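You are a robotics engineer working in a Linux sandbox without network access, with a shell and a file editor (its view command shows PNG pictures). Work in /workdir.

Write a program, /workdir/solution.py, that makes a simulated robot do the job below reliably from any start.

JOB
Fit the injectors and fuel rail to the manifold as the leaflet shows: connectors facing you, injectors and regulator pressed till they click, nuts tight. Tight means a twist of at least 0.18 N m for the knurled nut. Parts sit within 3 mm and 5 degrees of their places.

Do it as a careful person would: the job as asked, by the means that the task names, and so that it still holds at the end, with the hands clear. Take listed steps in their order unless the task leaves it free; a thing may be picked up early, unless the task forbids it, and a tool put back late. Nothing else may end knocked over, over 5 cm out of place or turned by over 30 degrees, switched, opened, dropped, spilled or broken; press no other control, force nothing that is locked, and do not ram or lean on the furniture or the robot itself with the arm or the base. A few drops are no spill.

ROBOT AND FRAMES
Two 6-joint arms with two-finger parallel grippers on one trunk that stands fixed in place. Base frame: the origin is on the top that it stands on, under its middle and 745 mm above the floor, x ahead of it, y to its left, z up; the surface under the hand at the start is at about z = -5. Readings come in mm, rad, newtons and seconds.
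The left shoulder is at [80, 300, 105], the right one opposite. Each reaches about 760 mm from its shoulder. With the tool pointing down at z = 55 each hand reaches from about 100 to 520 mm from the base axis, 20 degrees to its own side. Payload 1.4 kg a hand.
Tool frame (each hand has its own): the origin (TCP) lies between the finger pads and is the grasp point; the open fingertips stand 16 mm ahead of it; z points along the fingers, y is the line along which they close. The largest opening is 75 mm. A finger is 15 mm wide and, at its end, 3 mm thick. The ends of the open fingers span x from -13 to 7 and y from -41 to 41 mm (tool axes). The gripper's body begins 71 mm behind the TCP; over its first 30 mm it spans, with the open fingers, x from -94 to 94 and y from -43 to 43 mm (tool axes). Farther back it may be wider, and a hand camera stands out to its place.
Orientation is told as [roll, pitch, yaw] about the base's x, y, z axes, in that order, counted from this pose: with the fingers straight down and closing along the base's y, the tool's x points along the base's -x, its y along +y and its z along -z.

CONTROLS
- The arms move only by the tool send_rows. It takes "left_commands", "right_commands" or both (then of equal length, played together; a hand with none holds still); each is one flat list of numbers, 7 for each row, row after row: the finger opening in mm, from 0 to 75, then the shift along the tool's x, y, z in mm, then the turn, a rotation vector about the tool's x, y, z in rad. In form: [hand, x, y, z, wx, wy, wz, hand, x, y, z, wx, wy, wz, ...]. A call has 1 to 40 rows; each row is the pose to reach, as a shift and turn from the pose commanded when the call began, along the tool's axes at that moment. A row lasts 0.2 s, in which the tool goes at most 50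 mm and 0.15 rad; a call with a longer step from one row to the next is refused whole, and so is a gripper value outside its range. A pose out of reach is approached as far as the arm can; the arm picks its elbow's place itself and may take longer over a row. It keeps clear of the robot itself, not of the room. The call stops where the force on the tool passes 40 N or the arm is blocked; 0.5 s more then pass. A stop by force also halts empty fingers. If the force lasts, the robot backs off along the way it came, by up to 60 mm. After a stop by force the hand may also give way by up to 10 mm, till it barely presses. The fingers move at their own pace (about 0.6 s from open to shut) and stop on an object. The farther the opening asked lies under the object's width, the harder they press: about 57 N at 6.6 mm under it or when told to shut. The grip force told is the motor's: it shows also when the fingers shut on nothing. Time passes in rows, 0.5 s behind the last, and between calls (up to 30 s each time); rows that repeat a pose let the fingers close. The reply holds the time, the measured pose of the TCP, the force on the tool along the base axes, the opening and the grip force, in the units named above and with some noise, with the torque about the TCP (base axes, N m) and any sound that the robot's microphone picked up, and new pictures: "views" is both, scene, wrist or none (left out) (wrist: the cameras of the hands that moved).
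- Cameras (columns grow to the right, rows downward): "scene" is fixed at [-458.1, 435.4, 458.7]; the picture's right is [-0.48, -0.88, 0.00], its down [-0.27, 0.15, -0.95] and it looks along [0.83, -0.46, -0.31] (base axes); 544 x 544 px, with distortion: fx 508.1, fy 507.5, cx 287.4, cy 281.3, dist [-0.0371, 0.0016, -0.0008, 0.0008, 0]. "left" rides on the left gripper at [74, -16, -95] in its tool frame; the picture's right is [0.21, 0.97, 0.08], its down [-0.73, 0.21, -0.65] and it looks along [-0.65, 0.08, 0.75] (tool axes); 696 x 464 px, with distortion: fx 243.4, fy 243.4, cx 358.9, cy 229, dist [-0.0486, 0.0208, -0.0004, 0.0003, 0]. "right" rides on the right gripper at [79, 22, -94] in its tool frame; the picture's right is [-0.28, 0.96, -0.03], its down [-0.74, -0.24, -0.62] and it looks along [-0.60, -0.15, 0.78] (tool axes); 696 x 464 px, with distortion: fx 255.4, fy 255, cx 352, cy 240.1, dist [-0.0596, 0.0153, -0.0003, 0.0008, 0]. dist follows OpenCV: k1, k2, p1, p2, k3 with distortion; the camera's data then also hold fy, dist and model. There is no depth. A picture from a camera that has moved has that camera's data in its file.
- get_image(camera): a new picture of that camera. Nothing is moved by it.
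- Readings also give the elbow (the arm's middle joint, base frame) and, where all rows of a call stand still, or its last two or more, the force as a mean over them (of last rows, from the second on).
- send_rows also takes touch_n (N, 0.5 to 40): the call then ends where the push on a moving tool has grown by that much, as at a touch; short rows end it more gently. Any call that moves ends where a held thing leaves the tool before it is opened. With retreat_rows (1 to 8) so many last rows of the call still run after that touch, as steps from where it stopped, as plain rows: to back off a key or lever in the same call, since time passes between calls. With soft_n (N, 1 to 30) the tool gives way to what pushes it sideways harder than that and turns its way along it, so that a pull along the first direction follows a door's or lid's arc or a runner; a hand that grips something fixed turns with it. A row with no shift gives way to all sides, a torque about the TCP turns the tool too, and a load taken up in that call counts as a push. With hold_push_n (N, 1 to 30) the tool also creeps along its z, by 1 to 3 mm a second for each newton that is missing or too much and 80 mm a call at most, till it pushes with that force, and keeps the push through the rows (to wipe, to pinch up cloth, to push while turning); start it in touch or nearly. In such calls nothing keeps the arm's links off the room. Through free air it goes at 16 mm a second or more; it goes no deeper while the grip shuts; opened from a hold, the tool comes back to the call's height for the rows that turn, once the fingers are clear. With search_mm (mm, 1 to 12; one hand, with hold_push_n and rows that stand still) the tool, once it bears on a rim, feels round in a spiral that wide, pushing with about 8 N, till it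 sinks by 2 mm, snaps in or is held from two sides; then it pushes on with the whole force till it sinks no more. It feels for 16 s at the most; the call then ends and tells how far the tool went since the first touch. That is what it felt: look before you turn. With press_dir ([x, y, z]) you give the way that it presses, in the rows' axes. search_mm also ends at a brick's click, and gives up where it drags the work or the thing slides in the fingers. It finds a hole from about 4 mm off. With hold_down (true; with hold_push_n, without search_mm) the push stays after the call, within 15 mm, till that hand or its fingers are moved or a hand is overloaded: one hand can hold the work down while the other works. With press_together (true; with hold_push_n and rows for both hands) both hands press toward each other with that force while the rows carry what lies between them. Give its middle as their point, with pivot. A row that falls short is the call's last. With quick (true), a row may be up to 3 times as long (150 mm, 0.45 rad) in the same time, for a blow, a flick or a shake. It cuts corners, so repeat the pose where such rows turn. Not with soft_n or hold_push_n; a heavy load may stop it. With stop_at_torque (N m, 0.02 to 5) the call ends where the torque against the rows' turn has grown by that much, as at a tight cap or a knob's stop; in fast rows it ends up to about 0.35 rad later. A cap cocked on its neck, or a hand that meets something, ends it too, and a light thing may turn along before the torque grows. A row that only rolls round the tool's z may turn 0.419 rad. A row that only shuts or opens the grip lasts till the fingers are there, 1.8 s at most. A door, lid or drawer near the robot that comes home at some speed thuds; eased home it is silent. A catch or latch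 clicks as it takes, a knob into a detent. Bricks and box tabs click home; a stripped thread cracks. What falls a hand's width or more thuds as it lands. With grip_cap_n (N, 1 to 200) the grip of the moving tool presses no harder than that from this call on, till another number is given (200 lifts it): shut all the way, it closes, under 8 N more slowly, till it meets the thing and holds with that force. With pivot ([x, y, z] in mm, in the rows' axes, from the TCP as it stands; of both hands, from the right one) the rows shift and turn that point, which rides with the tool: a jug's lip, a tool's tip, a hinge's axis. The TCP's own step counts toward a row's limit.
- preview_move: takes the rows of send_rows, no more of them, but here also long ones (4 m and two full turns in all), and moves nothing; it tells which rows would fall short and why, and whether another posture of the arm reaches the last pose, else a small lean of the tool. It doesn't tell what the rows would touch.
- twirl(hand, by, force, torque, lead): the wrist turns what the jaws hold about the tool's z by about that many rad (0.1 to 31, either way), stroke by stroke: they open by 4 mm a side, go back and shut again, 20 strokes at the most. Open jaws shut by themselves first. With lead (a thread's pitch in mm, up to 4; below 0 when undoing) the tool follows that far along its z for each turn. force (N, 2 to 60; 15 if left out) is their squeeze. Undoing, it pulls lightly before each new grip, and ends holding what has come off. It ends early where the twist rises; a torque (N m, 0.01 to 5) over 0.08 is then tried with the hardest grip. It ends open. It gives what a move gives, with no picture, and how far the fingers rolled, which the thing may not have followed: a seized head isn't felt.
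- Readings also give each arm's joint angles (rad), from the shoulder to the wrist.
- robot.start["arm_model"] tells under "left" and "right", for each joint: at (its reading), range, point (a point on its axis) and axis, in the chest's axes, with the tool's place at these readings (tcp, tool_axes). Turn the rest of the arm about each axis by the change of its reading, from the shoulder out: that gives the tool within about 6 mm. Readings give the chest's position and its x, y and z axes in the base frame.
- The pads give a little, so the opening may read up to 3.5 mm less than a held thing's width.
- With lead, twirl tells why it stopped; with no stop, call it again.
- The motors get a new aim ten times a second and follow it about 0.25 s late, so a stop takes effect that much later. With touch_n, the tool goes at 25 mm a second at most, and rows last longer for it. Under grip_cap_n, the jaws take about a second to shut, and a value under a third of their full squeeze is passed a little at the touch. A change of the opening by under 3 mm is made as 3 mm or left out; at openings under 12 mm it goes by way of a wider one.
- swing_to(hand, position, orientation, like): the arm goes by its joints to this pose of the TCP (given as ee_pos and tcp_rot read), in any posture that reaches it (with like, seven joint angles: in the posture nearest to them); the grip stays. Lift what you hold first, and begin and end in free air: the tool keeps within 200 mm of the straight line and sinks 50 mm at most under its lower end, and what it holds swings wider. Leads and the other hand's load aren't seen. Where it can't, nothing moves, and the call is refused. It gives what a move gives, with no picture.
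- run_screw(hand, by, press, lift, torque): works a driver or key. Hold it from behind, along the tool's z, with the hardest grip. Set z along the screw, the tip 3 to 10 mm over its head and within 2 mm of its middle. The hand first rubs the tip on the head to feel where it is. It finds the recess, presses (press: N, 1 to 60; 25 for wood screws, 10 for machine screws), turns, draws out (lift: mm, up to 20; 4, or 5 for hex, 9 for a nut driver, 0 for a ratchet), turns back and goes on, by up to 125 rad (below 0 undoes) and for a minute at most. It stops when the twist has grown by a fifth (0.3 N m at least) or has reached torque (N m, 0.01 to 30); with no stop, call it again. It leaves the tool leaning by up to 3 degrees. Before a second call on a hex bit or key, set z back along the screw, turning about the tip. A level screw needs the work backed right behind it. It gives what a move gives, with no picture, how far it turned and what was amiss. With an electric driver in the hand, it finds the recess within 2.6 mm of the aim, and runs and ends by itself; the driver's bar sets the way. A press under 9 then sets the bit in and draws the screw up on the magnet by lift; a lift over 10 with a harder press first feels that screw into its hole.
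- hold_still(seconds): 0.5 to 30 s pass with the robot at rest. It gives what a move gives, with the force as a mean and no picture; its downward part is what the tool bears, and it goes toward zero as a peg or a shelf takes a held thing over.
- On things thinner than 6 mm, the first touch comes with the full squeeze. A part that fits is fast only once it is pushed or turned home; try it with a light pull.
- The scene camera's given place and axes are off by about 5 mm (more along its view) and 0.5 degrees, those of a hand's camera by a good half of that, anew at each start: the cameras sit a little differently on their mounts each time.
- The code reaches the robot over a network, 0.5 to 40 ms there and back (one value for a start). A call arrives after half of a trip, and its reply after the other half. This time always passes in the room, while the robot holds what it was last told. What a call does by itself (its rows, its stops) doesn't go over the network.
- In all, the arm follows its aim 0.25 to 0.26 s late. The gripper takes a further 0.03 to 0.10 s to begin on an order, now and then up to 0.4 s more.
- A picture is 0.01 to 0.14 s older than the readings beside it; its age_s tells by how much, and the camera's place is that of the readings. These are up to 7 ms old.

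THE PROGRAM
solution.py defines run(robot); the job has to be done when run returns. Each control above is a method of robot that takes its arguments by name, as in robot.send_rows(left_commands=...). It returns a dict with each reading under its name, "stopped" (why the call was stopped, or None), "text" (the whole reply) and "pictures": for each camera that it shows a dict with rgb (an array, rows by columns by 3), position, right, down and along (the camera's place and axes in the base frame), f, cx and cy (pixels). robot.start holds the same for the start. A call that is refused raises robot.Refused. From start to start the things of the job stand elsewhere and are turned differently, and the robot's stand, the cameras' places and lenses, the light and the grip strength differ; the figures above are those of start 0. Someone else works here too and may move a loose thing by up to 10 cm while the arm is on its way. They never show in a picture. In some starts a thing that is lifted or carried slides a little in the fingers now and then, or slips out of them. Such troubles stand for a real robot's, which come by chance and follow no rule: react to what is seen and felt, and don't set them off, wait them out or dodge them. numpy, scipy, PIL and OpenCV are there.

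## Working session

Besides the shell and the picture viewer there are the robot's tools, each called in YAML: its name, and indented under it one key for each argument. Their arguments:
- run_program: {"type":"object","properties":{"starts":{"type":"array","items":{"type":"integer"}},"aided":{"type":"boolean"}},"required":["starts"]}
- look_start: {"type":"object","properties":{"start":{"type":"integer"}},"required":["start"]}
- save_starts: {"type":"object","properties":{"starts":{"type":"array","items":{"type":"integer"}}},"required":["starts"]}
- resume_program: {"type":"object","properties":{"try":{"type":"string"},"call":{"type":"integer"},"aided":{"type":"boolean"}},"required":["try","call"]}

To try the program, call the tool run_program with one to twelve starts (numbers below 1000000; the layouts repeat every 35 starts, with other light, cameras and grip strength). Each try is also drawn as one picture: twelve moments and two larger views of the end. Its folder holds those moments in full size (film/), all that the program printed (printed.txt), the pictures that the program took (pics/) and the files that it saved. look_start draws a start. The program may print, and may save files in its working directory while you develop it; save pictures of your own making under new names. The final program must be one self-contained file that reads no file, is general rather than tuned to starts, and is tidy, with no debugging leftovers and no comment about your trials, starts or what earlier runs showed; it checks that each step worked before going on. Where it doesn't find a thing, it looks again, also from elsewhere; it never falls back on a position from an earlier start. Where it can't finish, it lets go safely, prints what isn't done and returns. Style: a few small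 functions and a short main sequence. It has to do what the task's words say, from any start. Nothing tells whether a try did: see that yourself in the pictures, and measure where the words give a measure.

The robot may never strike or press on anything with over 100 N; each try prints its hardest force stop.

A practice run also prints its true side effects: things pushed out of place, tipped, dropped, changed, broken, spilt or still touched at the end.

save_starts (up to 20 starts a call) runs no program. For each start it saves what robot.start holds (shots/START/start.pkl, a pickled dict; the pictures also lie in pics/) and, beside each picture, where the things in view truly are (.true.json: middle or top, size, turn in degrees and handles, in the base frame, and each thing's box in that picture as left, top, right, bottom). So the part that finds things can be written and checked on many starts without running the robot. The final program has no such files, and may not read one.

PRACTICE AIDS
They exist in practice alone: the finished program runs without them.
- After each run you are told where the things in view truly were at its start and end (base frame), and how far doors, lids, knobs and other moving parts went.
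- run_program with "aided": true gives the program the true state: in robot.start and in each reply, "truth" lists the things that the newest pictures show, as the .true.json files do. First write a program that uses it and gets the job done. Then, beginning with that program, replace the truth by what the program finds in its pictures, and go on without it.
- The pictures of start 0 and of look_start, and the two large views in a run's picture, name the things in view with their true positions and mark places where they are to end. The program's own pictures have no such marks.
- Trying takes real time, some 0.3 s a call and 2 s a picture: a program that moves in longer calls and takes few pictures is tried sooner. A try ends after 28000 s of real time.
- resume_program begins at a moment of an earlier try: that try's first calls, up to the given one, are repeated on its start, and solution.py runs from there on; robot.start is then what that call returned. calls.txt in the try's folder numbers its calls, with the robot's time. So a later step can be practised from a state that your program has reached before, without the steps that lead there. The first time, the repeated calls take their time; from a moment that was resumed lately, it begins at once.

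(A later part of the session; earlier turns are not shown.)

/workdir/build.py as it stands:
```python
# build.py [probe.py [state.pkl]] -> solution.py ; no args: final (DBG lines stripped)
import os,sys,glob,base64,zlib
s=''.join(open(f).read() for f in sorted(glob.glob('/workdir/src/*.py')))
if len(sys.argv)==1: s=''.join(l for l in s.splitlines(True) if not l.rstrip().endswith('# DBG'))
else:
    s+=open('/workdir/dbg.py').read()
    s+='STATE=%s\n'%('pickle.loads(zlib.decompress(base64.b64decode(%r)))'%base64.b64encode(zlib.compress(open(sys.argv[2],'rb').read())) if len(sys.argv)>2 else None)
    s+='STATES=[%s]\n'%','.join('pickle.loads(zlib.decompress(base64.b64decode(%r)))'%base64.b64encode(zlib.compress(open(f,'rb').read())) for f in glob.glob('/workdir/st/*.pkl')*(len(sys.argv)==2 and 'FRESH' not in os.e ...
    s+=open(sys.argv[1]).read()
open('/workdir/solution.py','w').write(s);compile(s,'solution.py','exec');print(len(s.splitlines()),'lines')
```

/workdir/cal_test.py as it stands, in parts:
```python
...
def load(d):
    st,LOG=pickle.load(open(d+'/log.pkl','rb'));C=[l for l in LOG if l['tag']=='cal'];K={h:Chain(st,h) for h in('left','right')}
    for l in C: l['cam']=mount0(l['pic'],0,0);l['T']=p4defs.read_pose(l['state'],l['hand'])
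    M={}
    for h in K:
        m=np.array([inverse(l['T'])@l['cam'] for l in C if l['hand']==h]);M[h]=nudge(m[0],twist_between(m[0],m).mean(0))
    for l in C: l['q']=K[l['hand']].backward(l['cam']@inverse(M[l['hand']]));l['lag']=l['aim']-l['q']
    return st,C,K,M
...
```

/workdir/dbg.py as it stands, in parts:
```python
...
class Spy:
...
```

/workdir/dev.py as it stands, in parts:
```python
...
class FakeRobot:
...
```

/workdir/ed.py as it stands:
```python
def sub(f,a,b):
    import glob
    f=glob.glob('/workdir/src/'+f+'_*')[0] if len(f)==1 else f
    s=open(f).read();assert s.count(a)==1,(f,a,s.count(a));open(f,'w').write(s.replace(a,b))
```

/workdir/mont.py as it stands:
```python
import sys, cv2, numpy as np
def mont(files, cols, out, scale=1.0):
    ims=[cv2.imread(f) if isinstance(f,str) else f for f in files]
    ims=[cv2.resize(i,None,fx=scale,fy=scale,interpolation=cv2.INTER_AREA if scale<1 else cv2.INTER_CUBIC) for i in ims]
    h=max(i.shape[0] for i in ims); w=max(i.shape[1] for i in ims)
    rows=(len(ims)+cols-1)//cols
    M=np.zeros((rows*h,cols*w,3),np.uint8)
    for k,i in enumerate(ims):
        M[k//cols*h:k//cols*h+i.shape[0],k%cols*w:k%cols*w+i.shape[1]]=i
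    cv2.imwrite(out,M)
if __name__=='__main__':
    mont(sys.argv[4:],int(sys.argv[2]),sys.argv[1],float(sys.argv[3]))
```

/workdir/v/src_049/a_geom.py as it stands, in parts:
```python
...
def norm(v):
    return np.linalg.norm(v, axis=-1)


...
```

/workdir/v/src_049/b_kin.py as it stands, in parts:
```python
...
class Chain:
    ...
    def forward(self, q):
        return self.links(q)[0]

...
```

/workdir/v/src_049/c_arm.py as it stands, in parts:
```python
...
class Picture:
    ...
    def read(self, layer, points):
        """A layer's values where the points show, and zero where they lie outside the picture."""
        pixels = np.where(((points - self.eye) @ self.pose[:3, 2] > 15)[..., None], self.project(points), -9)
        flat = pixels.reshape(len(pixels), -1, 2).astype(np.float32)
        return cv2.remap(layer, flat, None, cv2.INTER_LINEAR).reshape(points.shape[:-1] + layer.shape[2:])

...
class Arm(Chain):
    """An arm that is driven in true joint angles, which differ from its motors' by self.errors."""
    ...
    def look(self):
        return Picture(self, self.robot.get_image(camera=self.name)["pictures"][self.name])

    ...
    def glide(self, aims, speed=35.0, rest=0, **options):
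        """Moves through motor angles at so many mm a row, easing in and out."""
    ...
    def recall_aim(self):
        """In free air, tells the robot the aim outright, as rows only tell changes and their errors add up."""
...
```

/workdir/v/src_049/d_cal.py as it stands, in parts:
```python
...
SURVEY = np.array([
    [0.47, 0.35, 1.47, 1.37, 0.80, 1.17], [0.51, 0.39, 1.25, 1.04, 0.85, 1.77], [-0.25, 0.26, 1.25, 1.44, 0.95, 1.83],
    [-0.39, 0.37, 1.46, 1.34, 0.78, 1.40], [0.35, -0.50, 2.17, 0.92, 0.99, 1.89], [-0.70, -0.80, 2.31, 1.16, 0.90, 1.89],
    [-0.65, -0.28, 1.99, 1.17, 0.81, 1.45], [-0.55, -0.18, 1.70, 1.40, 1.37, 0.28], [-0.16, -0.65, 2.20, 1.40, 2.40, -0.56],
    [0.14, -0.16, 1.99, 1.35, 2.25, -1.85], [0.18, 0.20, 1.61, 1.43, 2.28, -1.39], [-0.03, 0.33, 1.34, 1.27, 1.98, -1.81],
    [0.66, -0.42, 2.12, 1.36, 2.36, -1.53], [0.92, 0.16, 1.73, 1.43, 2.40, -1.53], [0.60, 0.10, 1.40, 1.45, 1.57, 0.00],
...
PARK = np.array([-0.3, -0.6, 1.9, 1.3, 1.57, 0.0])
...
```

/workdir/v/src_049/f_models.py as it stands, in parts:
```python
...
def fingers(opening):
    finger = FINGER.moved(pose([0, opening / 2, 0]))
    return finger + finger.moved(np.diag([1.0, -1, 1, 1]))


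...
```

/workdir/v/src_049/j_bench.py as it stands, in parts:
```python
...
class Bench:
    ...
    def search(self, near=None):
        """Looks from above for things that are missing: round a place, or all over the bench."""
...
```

```bash
cd /workdir && cat src/b_kin.py; sed -n 1,25p dev.py; python3 vw.py 1 runs/049_start32/pics/000_right.png runs/049_start32/film/11_7s.png
```

```text
# ---------------------------------------------------------------- kinematics

JOINTS = [0, 1, 3, 4, 5, 6]
SHOULDER, UPPER_ARM, FOREARM, FOREARM_BEND, WRIST = 20.0, 264.0, 252.24, -0.2402, 74.0
WRIST_TO_TCP = np.array([44.0, 0.0, 166.27])


class Chain:
    """One arm: a turret, three parallel joints, a side tilt and a roll."""

    def __init__(self, start, name):
        model = start["arm_model"][name]
        self.side, self.limits = np.sign(model["axis"][0][2]), np.array(model["range"])[JOINTS]
        self.base = np.round(np.add(model["point"][0][:2] + [0], start["chest position"]))

    def links(self, q):
        """The tool's pose, and a point on each joint's axis with that axis."""
        q1, q2, q3, q4, q5, q6 = np.moveaxis(np.asarray(q, float), -1, 0)
        turret = about(Z, self.side * q1)
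        pitched = turret @ about(Y, q2 + q3 + q4 - np.pi)
        axes = pitched @ about(X, self.side * (np.pi / 2 - q5)) @ about(Z, -self.side * q6) @ DOWN
        shoulder = self.base + SHOULDER * turret[..., 0]
        elbow = shoulder + UPPER_ARM * (turret @ about(Y, q2))[..., 2]
        wrist = elbow + FOREARM * (turret @ about(Y, q2 + q3 + FOREARM_BEND))[..., 2]
        centre = wrist - WRIST * pitched[..., 2]
        points = np.stack([self.base + 0 * elbow, shoulder, elbow, wrist, centre, centre], -2)
        turns = np.stack([self.side * turret[..., 2], *[turret[..., 1]] * 3,
                          -self.side * pitched[..., 0], self.side * axes[..., 2]], -2)
        return pose(centre + axes @ WRIST_TO_TCP, axes), points, turns

    def forward(self, q):
        return self.links(q)[0]

    def backward(self, t):
        """Joint angles for tool poses; NaN where they are too far."""
        centre = t[..., :3, 3] - t[..., :3, :3] @ WRIST_TO_TCP - self.base
        heading = np.arctan2(centre[..., 1], centre[..., 0])
        m = about(Z, -heading) @ t[..., :3, :3] @ DOWN
        pitch, tilt = np.arctan2(m[..., 0, 2], m[..., 2, 2]), -np.arcsin(np.clip(m[..., 1, 2], -1, 1))
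        out = norm(centre[..., :2]) - SHOULDER + WRIST * np.sin(pitch)
        up = centre[..., 2] + WRIST * np.cos(pitch)
        cosine = (out ** 2 + up ** 2 - UPPER_ARM ** 2 - FOREARM ** 2) / (2 * UPPER_ARM * FOREARM)
        elbow = np.arccos(np.where(abs(cosine) < 1, cosine, np.nan))
        q2 = np.arctan2(out, up) - np.arctan2(FOREARM * np.sin(elbow), UPPER_ARM + FOREARM * np.cos(elbow))
        q3 = elbow - FOREARM_BEND
        return np.stack([self.side * heading, q2, q3, pitch + np.pi - q2 - q3, np.pi / 2 - self.side * tilt,
                         -self.side * np.arctan2(m[..., 1, 0], m[..., 1, 1])], -1)

    def jacobian(self, q, point):
        """How a point that rides on the tool moves (rows 0 to 2) and turns (3 to 5) with each joint."""
        _, points, turns = self.links(q)
        return np.swapaxes(np.concatenate([np.cross(turns, point[..., None, :] - points), turns], -1), -1, -2)

    def weight(self, q):
        """Roughly the torques (N m) that the arm's own weight puts on the joints."""
        tool, points, turns = self.links(q)
        centres = np.stack([points[..., 1:3, :].mean(-2), points[..., 2:4, :].mean(-2), points[..., 4, :],
                            points[..., 4, :] + 60 * tool[..., :3, 2]], -2)
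        borne = np.array([12, 10, 5, 8]) * (np.arange(6)[:, None] <= [1, 2, 3, 5])
        moments = borne @ centres - borne.sum(1)[:, None] * points
        return (np.cross(moments, -Z) * turns).sum(-1) / 1000
import os;os.environ.setdefault('OPENBLAS_NUM_THREADS','1')
import glob,pickle,sys,json,time,os
for _f in sorted(glob.glob('/workdir/src/*.py')): exec(compile(open(_f).read(),_f,'exec'))
from mont import mont
_d=os.getcwd();os.makedirs('/tmp/dev',exist_ok=True);os.chdir('/tmp/dev');exec(compile(open('/workdir/dbg.py').read(),'dbg.py','exec'));os.chdir(_d);OUT=sys.stdout
def snap(*a,**k): pass
np.set_printoptions(suppress=True,linewidth=200,precision=2)
class FakeRobot:
    def __init__(s,st): s.start=st
def load_log(d):
    st,LOG,kw=pickle.load(open(d if d.endswith('pkl') else d+'/log.pkl','rb'));arms={}
    for h in('left','right'):
        a=Arm.__new__(Arm);Chain.__init__(a,st,h);a.name=h;a.reply=st;a.part=a.grip=None;a.opening=0;a.hear(st);a.home=a.motors;a.shunned=[];arms[h]=a
    P=[]
    for l in LOG:
        p=unpack(l,arms[l['hand']]);p.arm.told_mount=l['told_mount'];p.arm.assume(np.r_[l['errors'],[0]*3][:30]);p.arm.foot=l.get('foot',p.arm.foot);p.arm.gains=l.get('gains');P.append(p)
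    return st,arms,P,kw
def vcrop(p,c,size,out=330,up=Z,gain=1.):
    z=unit(c-p.eye);x=unit(np.cross(z,up));y=np.cross(z,x);g=np.linspace(-size/2,size/2,out);U,V=np.meshgrid(g,g)
    uv=p.project(c+U[...,None]*x+V[...,None]*y).astype(np.float32);im=cv2.remap(p.rgb[...,::-1],uv[...,0],uv[...,1],cv2.INTER_CUBIC)
    if gain!=1: im=(255*(im/255.)**(1/gain)).astype(np.uint8)
    def f(P):
        d=np.asarray(P,float)-p.eye;d=d*(norm(c-p.eye)/(d@z))[...,None];return (np.stack([d@x,d@y],-1)/size+.5)*(out-1)
    return im,f
def dline(im,a,b,col): cv2.line(im,tuple((np.clip(a,-2e3,2e3)*16).astype(int)),tuple((np.clip(b,-2e3,2e3)*16).astype(int)),col,1,cv2.LINE_AA,4)
(464, 1339, 3)
```

View /workdir/v/a.png

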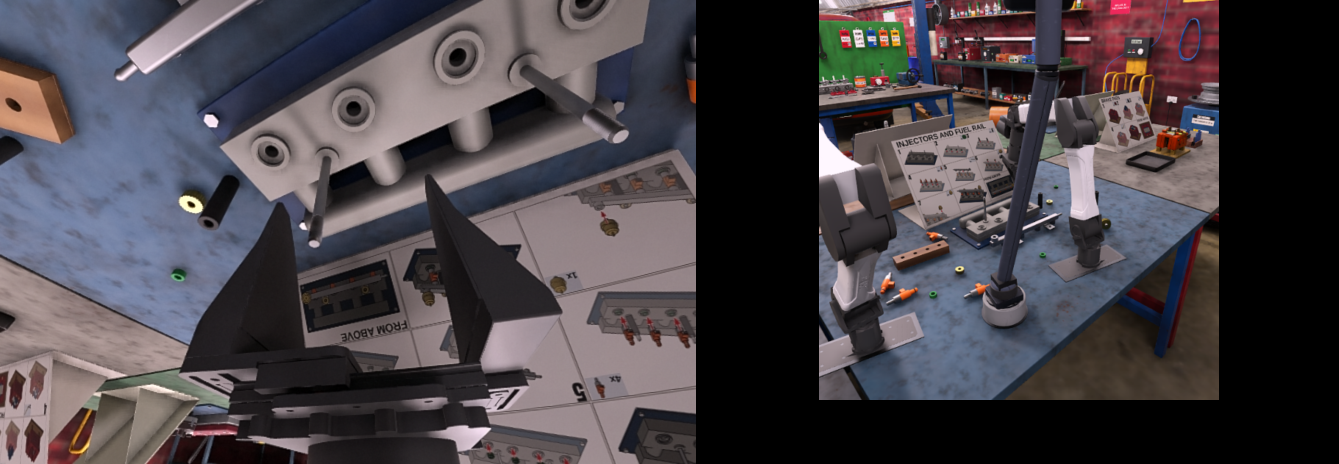

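```bash
cd /workdir && cat > t1.py <<'EOF'
from dev import *
for d in sorted(glob.glob('shots/*/start.pkl'),key=lambda d:int(d.split('/')[1])):
    st=pickle.load(open(d,'rb'))
    for h in('left','right'):
        p=np.array(st[h+'_ee_pos'])
        if norm(abs(p)-[397,295,122])>12: print(d,h,p,st[h+'_tcp_rot'],st[h+'_joint angles'])
print(len(glob.glob('shots/*/start.pkl')))
st=pickle.load(open('shots/32/start.pkl','rb'))
for h in('left','right'):
    a=Arm(FakeRobot(st),h);print(h,a.motors,st[h+'_ee_pos'])
    q=a.motors-[0,.25,0,0,0,0];print(a.forward(np.linspace(q,PARK,9))[:,:3,3].round().tolist())
    print(a.forward(SURVEY)[:,:3,3].round().tolist())
EOF
python3 t1.py
```

```text
shots/2/start.pkl right [ 387.4 -222.5  131.5] [0.0, -0.005, 0.0] [0.206, 0.417, 0.0, 1.292, 1.426, 1.573, 0.208]
shots/16/start.pkl right [ 176.4 -534.1  124. ] [-0.003, 0.01, 0.002] [-0.963, 0.045, 0.0, 1.784, 1.314, 1.581, -0.965]
shots/20/start.pkl right [ 304.4 -295.5  126.7] [0.007, 0.01, 0.0] [0.01, 0.07, 0.0, 1.747, 1.333, 1.564, 0.01]
shots/32/start.pkl right [ 384.1 -225.9  125.8] [-0.014, 0.024, 0.011] [0.204, 0.433, 0.0, 1.295, 1.44, 1.58, 0.194]
shots/37/start.pkl right [ 387.3 -222.3  131.5] [0.0, -0.005, 0.0] [0.206, 0.417, 0.0, 1.292, 1.426, 1.573, 0.208]
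shots/67/start.pkl right [ 384.2 -225.9  126.1] [-0.014, 0.024, 0.011] [0.204, 0.433, 0.0, 1.295, 1.44, 1.58, 0.194]
shots/102/start.pkl right [ 384.3 -225.9  126.4] [-0.014, 0.025, 0.01] [0.204, 0.433, 0.0, 1.295, 1.44, 1.58, 0.194]
34
left [0.01 0.43 1.33 1.38 1.56 0.01] [398.1, 295.1, 115.8]
[[386.0, 295.0, 194.0], [367.0, 308.0, 205.0], [347.0, 318.0, 213.0], [327.0, 328.0, 220.0], [307.0, 335.0, 223.0], [286.0, 341.0, 225.0], [267.0, 346.0, 225.0], [247.0, 350.0, 222.0], [229.0, 352.0, 218.0]]
[[295.0, 18.0, 187.0], [386.0, -45.0, 243.0], [456.0, 266.0, 256.0], [445.0, 298.0, 187.0], [256.0, 94.0, 217.0], [274.0, 302.0, 211.0], [336.0, 326.0, 224.0], [275.0, 379.0, 199.0], [136.0, 452.0, 207.0], [312.0, 403.0, 184.0], [380.0, 385.0, 194.0], [464.0, 418.0, 187.0], [289.0, 311.0, 214.0], [353.0, 166.0, 195.0], [298.0, 137.0, 201.0], [348.0, 271.0, 201.0]]
right [0.2  0.43 1.3  1.44 1.58 0.19] [384.1, -225.9, 125.8]
[[370.0, -229.0, 203.0], [356.0, -252.0, 212.0], [340.0, -273.0, 219.0], [323.0, -292.0, 224.0], [304.0, -308.0, 227.0], [286.0, -322.0, 228.0], [266.0, -334.0, 226.0], [248.0, -344.0, 223.0], [229.0, -352.0, 218.0]]
[[295.0, -18.0, 187.0], [386.0, 45.0, 243.0], [456.0, -266.0, 256.0], [445.0, -298.0, 187.0], [256.0, -94.0, 217.0], [274.0, -302.0, 211.0], [336.0, -326.0, 224.0], [275.0, -379.0, 199.0], [136.0, -452.0, 207.0], [312.0, -403.0, 184.0], [380.0, -385.0, 194.0], [464.0, -418.0, 187.0], [289.0, -311.0, 214.0], [353.0, -166.0, 195.0], [298.0, -137.0, 201.0], [348.0, -271.0, 201.0]]
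```

```bash
cd /workdir && cat > p32.py <<'EOF'
def run(robot):
    robot=Spy(robot)
    arms=[Arm(robot,n) for n in('left','right')]
    def say(tag,a): r=a.reply;print(tag,a.name,r[a.name+'_ee_pos'],r[a.name+'_ft_force'],r[a.name+'_torque'],r[a.name+'_joint angles'],a.width,(r['stopped'] or '')[:80])
    for a in arms:
        try:
            a.glide([a.aim - [0, 0.25, 0, 0, 0, 0]], opening=0);say('lift',a)
            a.recall_aim();say('recall',a);a.look()
            a.glide([PARK]);say('park',a)
        except Mishap as m:
            say('stop',a);print(a.reply['text'][:300]);a.look();robot.get_image(camera='scene')
            for q in np.linspace(a.aim,PARK,9)[1:]:
                with contextlib.suppress(Mishap): a.glide([q],speed=10)
                say('slow',a)
EOF
FRESH=1 python3 build.py p32.py
```

```text
2108 lines
```

run_program:
  starts: [32,67]
  aided: true

```text
start 32: the program ran to its end; ended at 25 s after 18 calls; force stops 5, the hardest at 50 N; side effects: none; picture: runs/051_start32/film.png
truly, at the start (base frame, mm): injector seal middle [148.0, -201.0, 3.0], turned -126.0 degrees; injector seal middle [387.0, 235.0, 3.0], turned -68.0 degrees; injector seal middle [136.0, 133.0, 3.0], turned 43.0 degrees; injector seal middle [553.0, -526.0, 3.0], turned -44.0 degrees; fuel rail middle [269.0, -235.0, 20.0], turned 101.0 degrees; rail spacer middle [425.0, -365.0, 29.0], turned 165.0 degrees; rail spacer middle [332.0, -557.0, 29.0], turned 176.0 degrees; orange injector middle [236.0, 222.0, 7.0], turned -115.0 degrees; orange injector middle [400.0, 45.0, 7.0], turned 125.0 degrees; orange injector middle [169.0, 205.0, 7.0], turned 14.0 degrees; orange injector middle [94.0, 30.0, 7.0], turned 7.0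 degrees; knurled nut middle [434.0, -413.0, 5.0], turned 104.0 degrees; knurled nut middle [195.0, 40.0, 5.0], turned 179.0 degrees; pressure regulator middle [185.0, -475.0, 16.0], turned -104.0 degrees; injector stand middle [316.0, 113.0, 11.0], turned -84.0 degrees; leaflet middle [628.0, -128.0, 138.0], turned -75.0 degrees
truly, at the end (base frame, mm): injector seal middle [148.0, -201.0, 3.0], turned -126.0 degrees; injector seal middle [387.0, 235.0, 3.0], turned -68.0 degrees; injector seal middle [136.0, 133.0, 3.0], turned 43.0 degrees; injector seal middle [553.0, -526.0, 3.0], turned -44.0 degrees; fuel rail middle [269.0, -235.0, 20.0], turned 101.0 degrees; rail spacer middle [425.0, -365.0, 29.0], turned 165.0 degrees; rail spacer middle [332.0, -557.0, 29.0], turned 176.0 degrees; orange injector middle [236.0, 222.0, 7.0], turned -115.0 degrees; orange injector middle [400.0, 45.0, 7.0], turned 125.0 degrees; orange injector middle [169.0, 205.0, 7.0], turned 14.0 degrees; orange injector middle [94.0, 30.0, 7.0], turned 7.0 degrees; knurled nut middle [434.0, -413.0, 5.0], turned 104.0 degrees; knurled nut middle [195.0, 40.0, 5.0], turned 179.0 degrees; pressure regulator middle [185.0, -475.0, 16.0], turned -104.0 degrees; regulator stand middle [303.0, -490.0, 7.0], turned -124.0 degrees; leaflet middle [317.0, 557.0, 138.0], turned -166.0 degrees
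6.1, 295.3, 191.7] [1.5, 0.5, 1.9] [-0.01, 0.06, 0.0] [0.01, 0.195, 0.0, 1.328, 1.384, 1.564, 0.009] 0.0 
recall left [385.6, 295.0, 192.4] [0.6, -0.1, 1.0] [0.03, 0.02, 0.03] [0.01, 0.192, 0.0, 1.33, 1.384, 1.564, 0.009] 0.0 
park left [229.1, 350.8, 217.5] [0.9, -0.6, 0.6] [-0.04, 0.01, 0.0] [-0.297, -0.592, 0.0, 1.894, 1.309, 1.566, -0.005] 0.0 
lift right [382.2, -249.1, 130.6] [6.5, -5.7, -26.4] [0.07, 0.78, 0.02] [0.173, 0.353, 0.0, 1.381, 1.381, 1.651, 0.178] 6.7 
recall right [382.3, -249.1, 130.3] [3.4, -7.0, -27.0] [0.08, 0.5, -0.14] [0.173, 0.354, 0.0, 1.381, 1.381, 1.651, 0.178] 6.7 
stop right [384.2, -251.0, 125.6] [-1.9, -0.1, 0.1] [0.15, -0.18, 0.05] [0.119, 0.234, 0.0, 1.546, 1.206, 1.552, 0.159] 6.7 stopped in row 4 (right hand): the force on the tool passed its limit at 50 N (t
t: 7.0
left_ee_pos: [229.1, 350.5, 217.5]
left_tcp_rot: [-0.004, -0.529, 0.29]
left_ft_force: [0.1, -0.6, 0.6]
left_torque: [0.01, -0.01, 0.02]
left_gripper_width: 0.0
left_finger_force: 40.6
left_joint angles: [-0.297, -0.592, 0.0, 1.894, 1.311, 1.564, -0.005]
left_elbow: [-62.0, 263.0, 324.1]
righ
slow right [382.6, -253.7, 126.2] [5.4, 6.7, -6.9] [-0.34, 0.36, 0.02] [0.106, 0.213, 0.0, 1.571, 1.189, 1.543, 0.157] 6.7 
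slow right [382.0, -254.6, 126.7] [10.6, 11.6, -19.2] [-0.27, 0.46, 0.16] [0.08, 0.164, 0.0, 1.63, 1.129, 1.492, 0.15] 6.7 
slow right [384.5, -252.2, 124.6] [-0.9, -1.0, 1.5] [0.11, -0.18, -0.07] [0.059, 0.119, 0.0, 1.7, 1.045, 1.433, 0.145] 6.7 stopped in row 4 (right hand): the force on the tool passed its limit at 46 N (t
slow right [384.3, -252.1, 123.9] [0.7, 0.1, 0.1] [0.09, -0.13, -0.04] [0.035, 0.066, 0.0, 1.773, 0.967, 1.386, 0.138] 6.7 stopped in row 11 (right hand): the force on the tool passed its limit at 48 N (
slow right [384.4, -251.9, 123.5] [-0.4, -0.5, 1.4] [0.08, -0.14, -0.02] [0.024, 0.038, 0.0, 1.813, 0.923, 1.361, 0.136] 7.0 stopped in row 11 (right hand): the force on the tool passed its limit at 50 N (
slow right [384.2, -252.0, 122.9] [0.8, 0.2, -0.4] [0.05, 0.04, -0.07] [0.014, 0.007, 0.0, 1.857, 0.876, 1.34, 0.131] 7.0 stopped in row 10 (right hand): the force on the tool passed its limit at 49 N (
slow right [340.5, -296.3, 167.0] [-0.5, 0.0, -0.6] [0.03, 0.02, 0.05] [-0.08, -0.199, 0.0, 1.861, 1.038, 1.44, 0.094] 0.0 stopped in row 9 (right hand): the held thing left the tool; the commanded pose 
slow right [232.1, -352.2, 219.5] [0.2, -0.7, 1.1] [0.02, -0.04, 0.04] [-0.3, -0.595, 0.0, 1.894, 1.293, 1.566, 0.0] 0.0

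start 67: the program ran to its end; ended at 23 s after 18 calls; force stops 4, the hardest at 54 N; side effects: none; picture: runs/051_start67/film.png
truly, at the start (base frame, mm): injector seal middle [148.0, -201.0, 3.0], turned -126.0 degrees; injector seal middle [387.0, 235.0, 3.0], turned -68.0 degrees; injector seal middle [136.0, 133.0, 3.0], turned 43.0 degrees; injector seal middle [553.0, -526.0, 3.0], turned -44.0 degrees; fuel rail middle [269.0, -235.0, 20.0], turned 101.0 degrees; rail spacer middle [425.0, -365.0, 29.0], turned 165.0 degrees; rail spacer middle [332.0, -557.0, 29.0], turned 176.0 degrees; orange injector middle [236.0, 222.0, 7.0], turned -115.0 degrees; orange injector middle [400.0, 45.0, 7.0], turned 125.0 degrees; orange injector middle [169.0, 205.0, 7.0], turned 14.0 degrees; orange injector middle [94.0, 30.0, 7.0], turned 7.0 degrees; knurled nut middle [434.0, -413.0, 5.0], turned 104.0 degrees; knurled nut middle [195.0, 40.0, 5.0], turned 179.0 degrees; pressure regulator middle [185.0, -475.0, 16.0], turned -104.0 degrees; injector stand middle [316.0, 113.0, 11.0], turned -84.0 degrees; leaflet middle [628.0, -128.0, 138.0], turned -75.0 degrees
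truly, at the end (base frame, mm): injector seal middle [148.0, -201.0, 3.0], turned -126.0 degrees; injector seal middle [387.0, 235.0, 3.0], turned -68.0 degrees; injector seal middle [136.0, 133.0, 3.0], turned 43.0 degrees; injector seal middle [553.0, -526.0, 3.0], turned -44.0 degrees; fuel rail middle [269.0, -235.0, 20.0], turned 101.0 degrees; rail spacer middle [425.0, -365.0, 29.0], turned 165.0 degrees; rail spacer middle [332.0, -557.0, 29.0], turned 176.0 degrees; orange injector middle [236.0, 222.0, 7.0], turned -115.0 degrees; orange injector middle [400.0, 45.0, 7.0], turned 125.0 degrees; orange injector middle [169.0, 205.0, 7.0], turned 14.0 degrees; orange injector middle [94.0, 30.0, 7.0], turned 7.0 degrees; knurled nut middle [434.0, -413.0, 5.0], turned 104.0 degrees; knurled nut middle [195.0, 40.0, 5.0], turned 179.0 degrees; pressure regulator middle [185.0, -475.0, 16.0], turned -104.0 degrees; regulator stand middle [303.0, -490.0, 7.0], turned -124.0 degrees; leaflet middle [317.0, 557.0, 138.0], turned -166.0 degrees
lift left [384.8, 295.4, 190.9] [0.8, 0.8, 0.6] [-0.03, 0.03, 0.01] [0.009, 0.185, 0.0, 1.342, 1.375, 1.564, 0.009] 0.0 
recall left [384.9, 295.1, 190.7] [-0.5, 0.0, -0.8] [-0.01, -0.02, -0.01] [0.01, 0.187, 0.0, 1.344, 1.375, 1.564, 0.01] 0.0 
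park left [229.7, 351.1, 219.1] [0.0, -1.6, 1.7] [-0.02, 0.0, -0.02] [-0.297, -0.583, 0.0, 1.881, 1.316, 1.564, -0.007] 0.0 
lift right [382.2, -249.2, 130.0] [2.7, -5.7, -28.2] [-0.03, 0.57, -0.11] [0.175, 0.361, 0.0, 1.374, 1.388, 1.653, 0.18] 6.6 
recall right [382.1, -249.1, 130.0] [3.6, -6.8, -27.0] [0.1, 0.53, -0.14] [0.175, 0.356, 0.0, 1.381, 1.381, 1.653, 0.18] 6.6 
stop right [384.6, -252.0, 126.0] [-2.0, -0.4, 0.9] [0.11, -0.08, 0.03] [0.117, 0.241, 0.0, 1.538, 1.213, 1.552, 0.162] 6.9 stopped in row 4 (right hand): the force on the tool passed its limit at 53 N (t
t: 7.1
left_ee_pos: [229.5, 350.8, 219.7]
left_tcp_rot: [-0.002, -0.531, 0.288]
left_ft_force: [0.5, 0.0, 0.1]
left_torque: [-0.02, -0.02, 0.0]
left_gripper_width: 0.0
left_finger_force: 41.7
left_joint angles: [-0.297, -0.586, 0.0, 1.881, 1.316, 1.564, -0.007]
left_elbow: [-61.0, 263.0, 325.0]
righ
slow right [382.5, -253.8, 126.1] [5.8, 7.2, -6.4] [-0.34, 0.26, 0.06] [0.108, 0.215, 0.0, 1.567, 1.19, 1.545, 0.159] 6.6 
slow right [382.0, -254.6, 126.2] [11.4, 10.8, -18.1] [-0.21, 0.41, 0.14] [0.08, 0.155, 0.0, 1.644, 1.115, 1.494, 0.154] 6.6 
slow right [381.6, -255.6, 126.4] [17.7, 17.4, -30.3] [-0.12, 0.64, 0.11] [0.052, 0.106, 0.0, 1.707, 1.052, 1.442, 0.143] 6.9 
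slow right [384.6, -251.9, 124.1] [-0.2, 0.2, 0.9] [0.13, -0.07, -0.07] [0.052, 0.112, 0.0, 1.71, 1.035, 1.422, 0.145] 6.9 stopped in row 2 (right hand): the force on the tool passed its limit at 46 N (t
slow right [384.2, -251.8, 123.3] [-0.7, 0.0, -0.2] [-0.05, -0.16, 0.03] [0.03, 0.056, 0.0, 1.789, 0.951, 1.372, 0.134] 6.9 stopped in row 11 (right hand): the force on the tool passed its limit at 54 N (
slow right [384.2, -251.8, 122.8] [0.0, -0.9, 0.0] [-0.05, -0.14, 0.03] [0.014, 0.012, 0.0, 1.85, 0.883, 1.34, 0.131] 6.9 stopped in row 10 (right hand): the force on the tool passed its limit at 48 N (
slow right [339.1, -301.2, 174.1] [0.5, 0.3, 0.9] [0.06, -0.01, -0.03] [-0.091, -0.213, 0.0, 1.847, 1.052, 1.449, 0.091] 0.0 stopped in row 10 (right hand): the held thing left the tool; the commanded pose
slow right [233.5, -350.6, 219.4] [0.7, 0.0, 0.9] [0.02, -0.05, -0.02] [-0.29, -0.593, 0.0, 1.894, 1.29, 1.567, 0.012] 0.0
```

```bash
cd /workdir && cat > e.py <<'EOF'
from ed import sub
sub('d','''    arm.glide([arm.aim - [0, 0.25, 0, 0, 0, 0]], opening=0)
    arm.recall_aim()
    arm.glide([PARK])
''','''    """Takes a hand up and back. It shuts only when it is high, as something may stand between its fingers."""
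    arm.glide([arm.aim - [0, 0.25, 0, 0, 0, 0]], speed=15)
    arm.recall_aim()
    arm.glide([PARK], opening=0)
''')
EOF
PYTHONPATH=. python3 e.py; cat > t1.py <<'EOF'
import glob,re,numpy as np
R=[]
for f in sorted(glob.glob('runs/04[2-7]_*/out.txt')):
    L=open(f).read().split('\n')
    for i,l in enumerate(L):
        if '    touch' in l:
            t=[float(x) for x in re.findall(r'-?\d+\.?\d*',l.split('touch')[1])]
            nxt=L[i+1:i+40];p=next(x for x in nxt if 'press' in x or 'MISHAP' in x)
            F=[float(x) for x in re.findall(r'-?\d+\.?\d*',p.split('press')[1])] if 'MISHAP' not in p else [18,0,0,np.nan,0,0,40]
            ins=next((x for x in nxt if 'inspect seal' in x),'height 99');h=float(re.search(r'height (-?[\d.]+)',ins)[1])
            q=[x for x in L[:i] if 'travel' in x][-1];q=[float(x) for x in re.findall(r'-?\d+\.?\d*',q.split('[')[1])]
            R.append([t[2],t[5],F[3],np.linalg.norm(F[4:7]),F[6],h]+q)
R=np.array(R);np.set_printoptions(suppress=True,linewidth=200,precision=1)
print(len(R));print(np.nanpercentile(R[:,:6],[1,10,25,50,75,90,99],axis=0))
print((R[:,5]>1.5).sum(),R[R[:,5]>1.5]);np.set_printoptions(precision=2)
print((R[:,3]>39.9).sum());print(R[R[:,3]>39.9][:14]);print(np.median(R[:,6:],0))
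EOF
python3 t1.py
```

```text
153
[[ 1.5  0.5 -6.1 15.8 15.7 -0.4]
 [ 3.9  1.3 -5.  16.7 16.7 -0.1]
 [ 4.5  2.3 -4.5 18.  18.  -0.1]
 [ 5.2  3.4 -3.6 18.8 18.8  0. ]
 [ 6.   4.3 -2.8 19.8 19.7  0.1]
 [ 6.6  5.1 -1.4 21.2 21.1  0.2]
 [ 7.6  6.9  0.2 40.  40.   2.5]]
4 [[ 4.4  2.1 -0.4 19.6 19.6  3.   0.4  0.4  1.5  1.3  1.6  1.8]
 [ 5.9  1.5 -4.  16.5 16.5  2.6  0.6  0.6  1.1  1.4  1.4  1.8]
 [ 6.5  3.6 -2.7 20.  20.   2.4  0.6  0.   2.   1.1  1.8 -1.8]
 [ 5.9  4.  -1.4 19.9 19.9  2.4  0.1  0.4  1.5  1.4  1.4  0.9]]
10
[[ 5.08  3.4    nan 40.   40.   -0.1   0.6   0.5   1.29  1.36  1.56 -1.81]
 [ 6.36  5.1    nan 40.   40.    0.    0.36  0.35  1.53  1.28  1.57  1.51]
 [ 6.99  2.6    nan 40.   40.   -0.1   0.66  0.64  1.09  1.42  1.55  1.82]
 [ 6.83  3.8    nan 40.   40.    0.2   0.43  0.37  1.51  1.28  1.56  1.94]
 [ 6.28  4.3    nan 40.   40.    0.2   0.49  0.43  1.38  1.35  1.57 -0.58]
 [ 5.87  3.     nan 40.   40.    0.    0.28  0.49  1.31  1.37  1.57 -0.95]
 [ 6.04  3.7    nan 40.   40.    0.    0.33  0.31  1.57  1.28  1.56  1.33]
 [ 3.77  1.8    nan 40.   40.    0.    0.19  0.41  1.46  1.28  1.57  1.21]
 [ 5.45  3.2    nan 40.   40.    0.    0.64  0.53  1.24  1.38  1.56  1.9 ]
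 [ 3.52  0.6    nan 40.   40.   -0.1   0.86  0.81  0.82  1.52  1.57 -1.85]]
[0.53 0.48 1.32 1.33 1.56 1.09]
```

```bash
cd /workdir && python3 build.py && python3 lint.py | head -3 && rm -rf v/src_052; cp -r src v/src_052; cp solution.py v/final_052.py
```

```text
1988 lines
unused global run
long calibrate 35
unused def run
```

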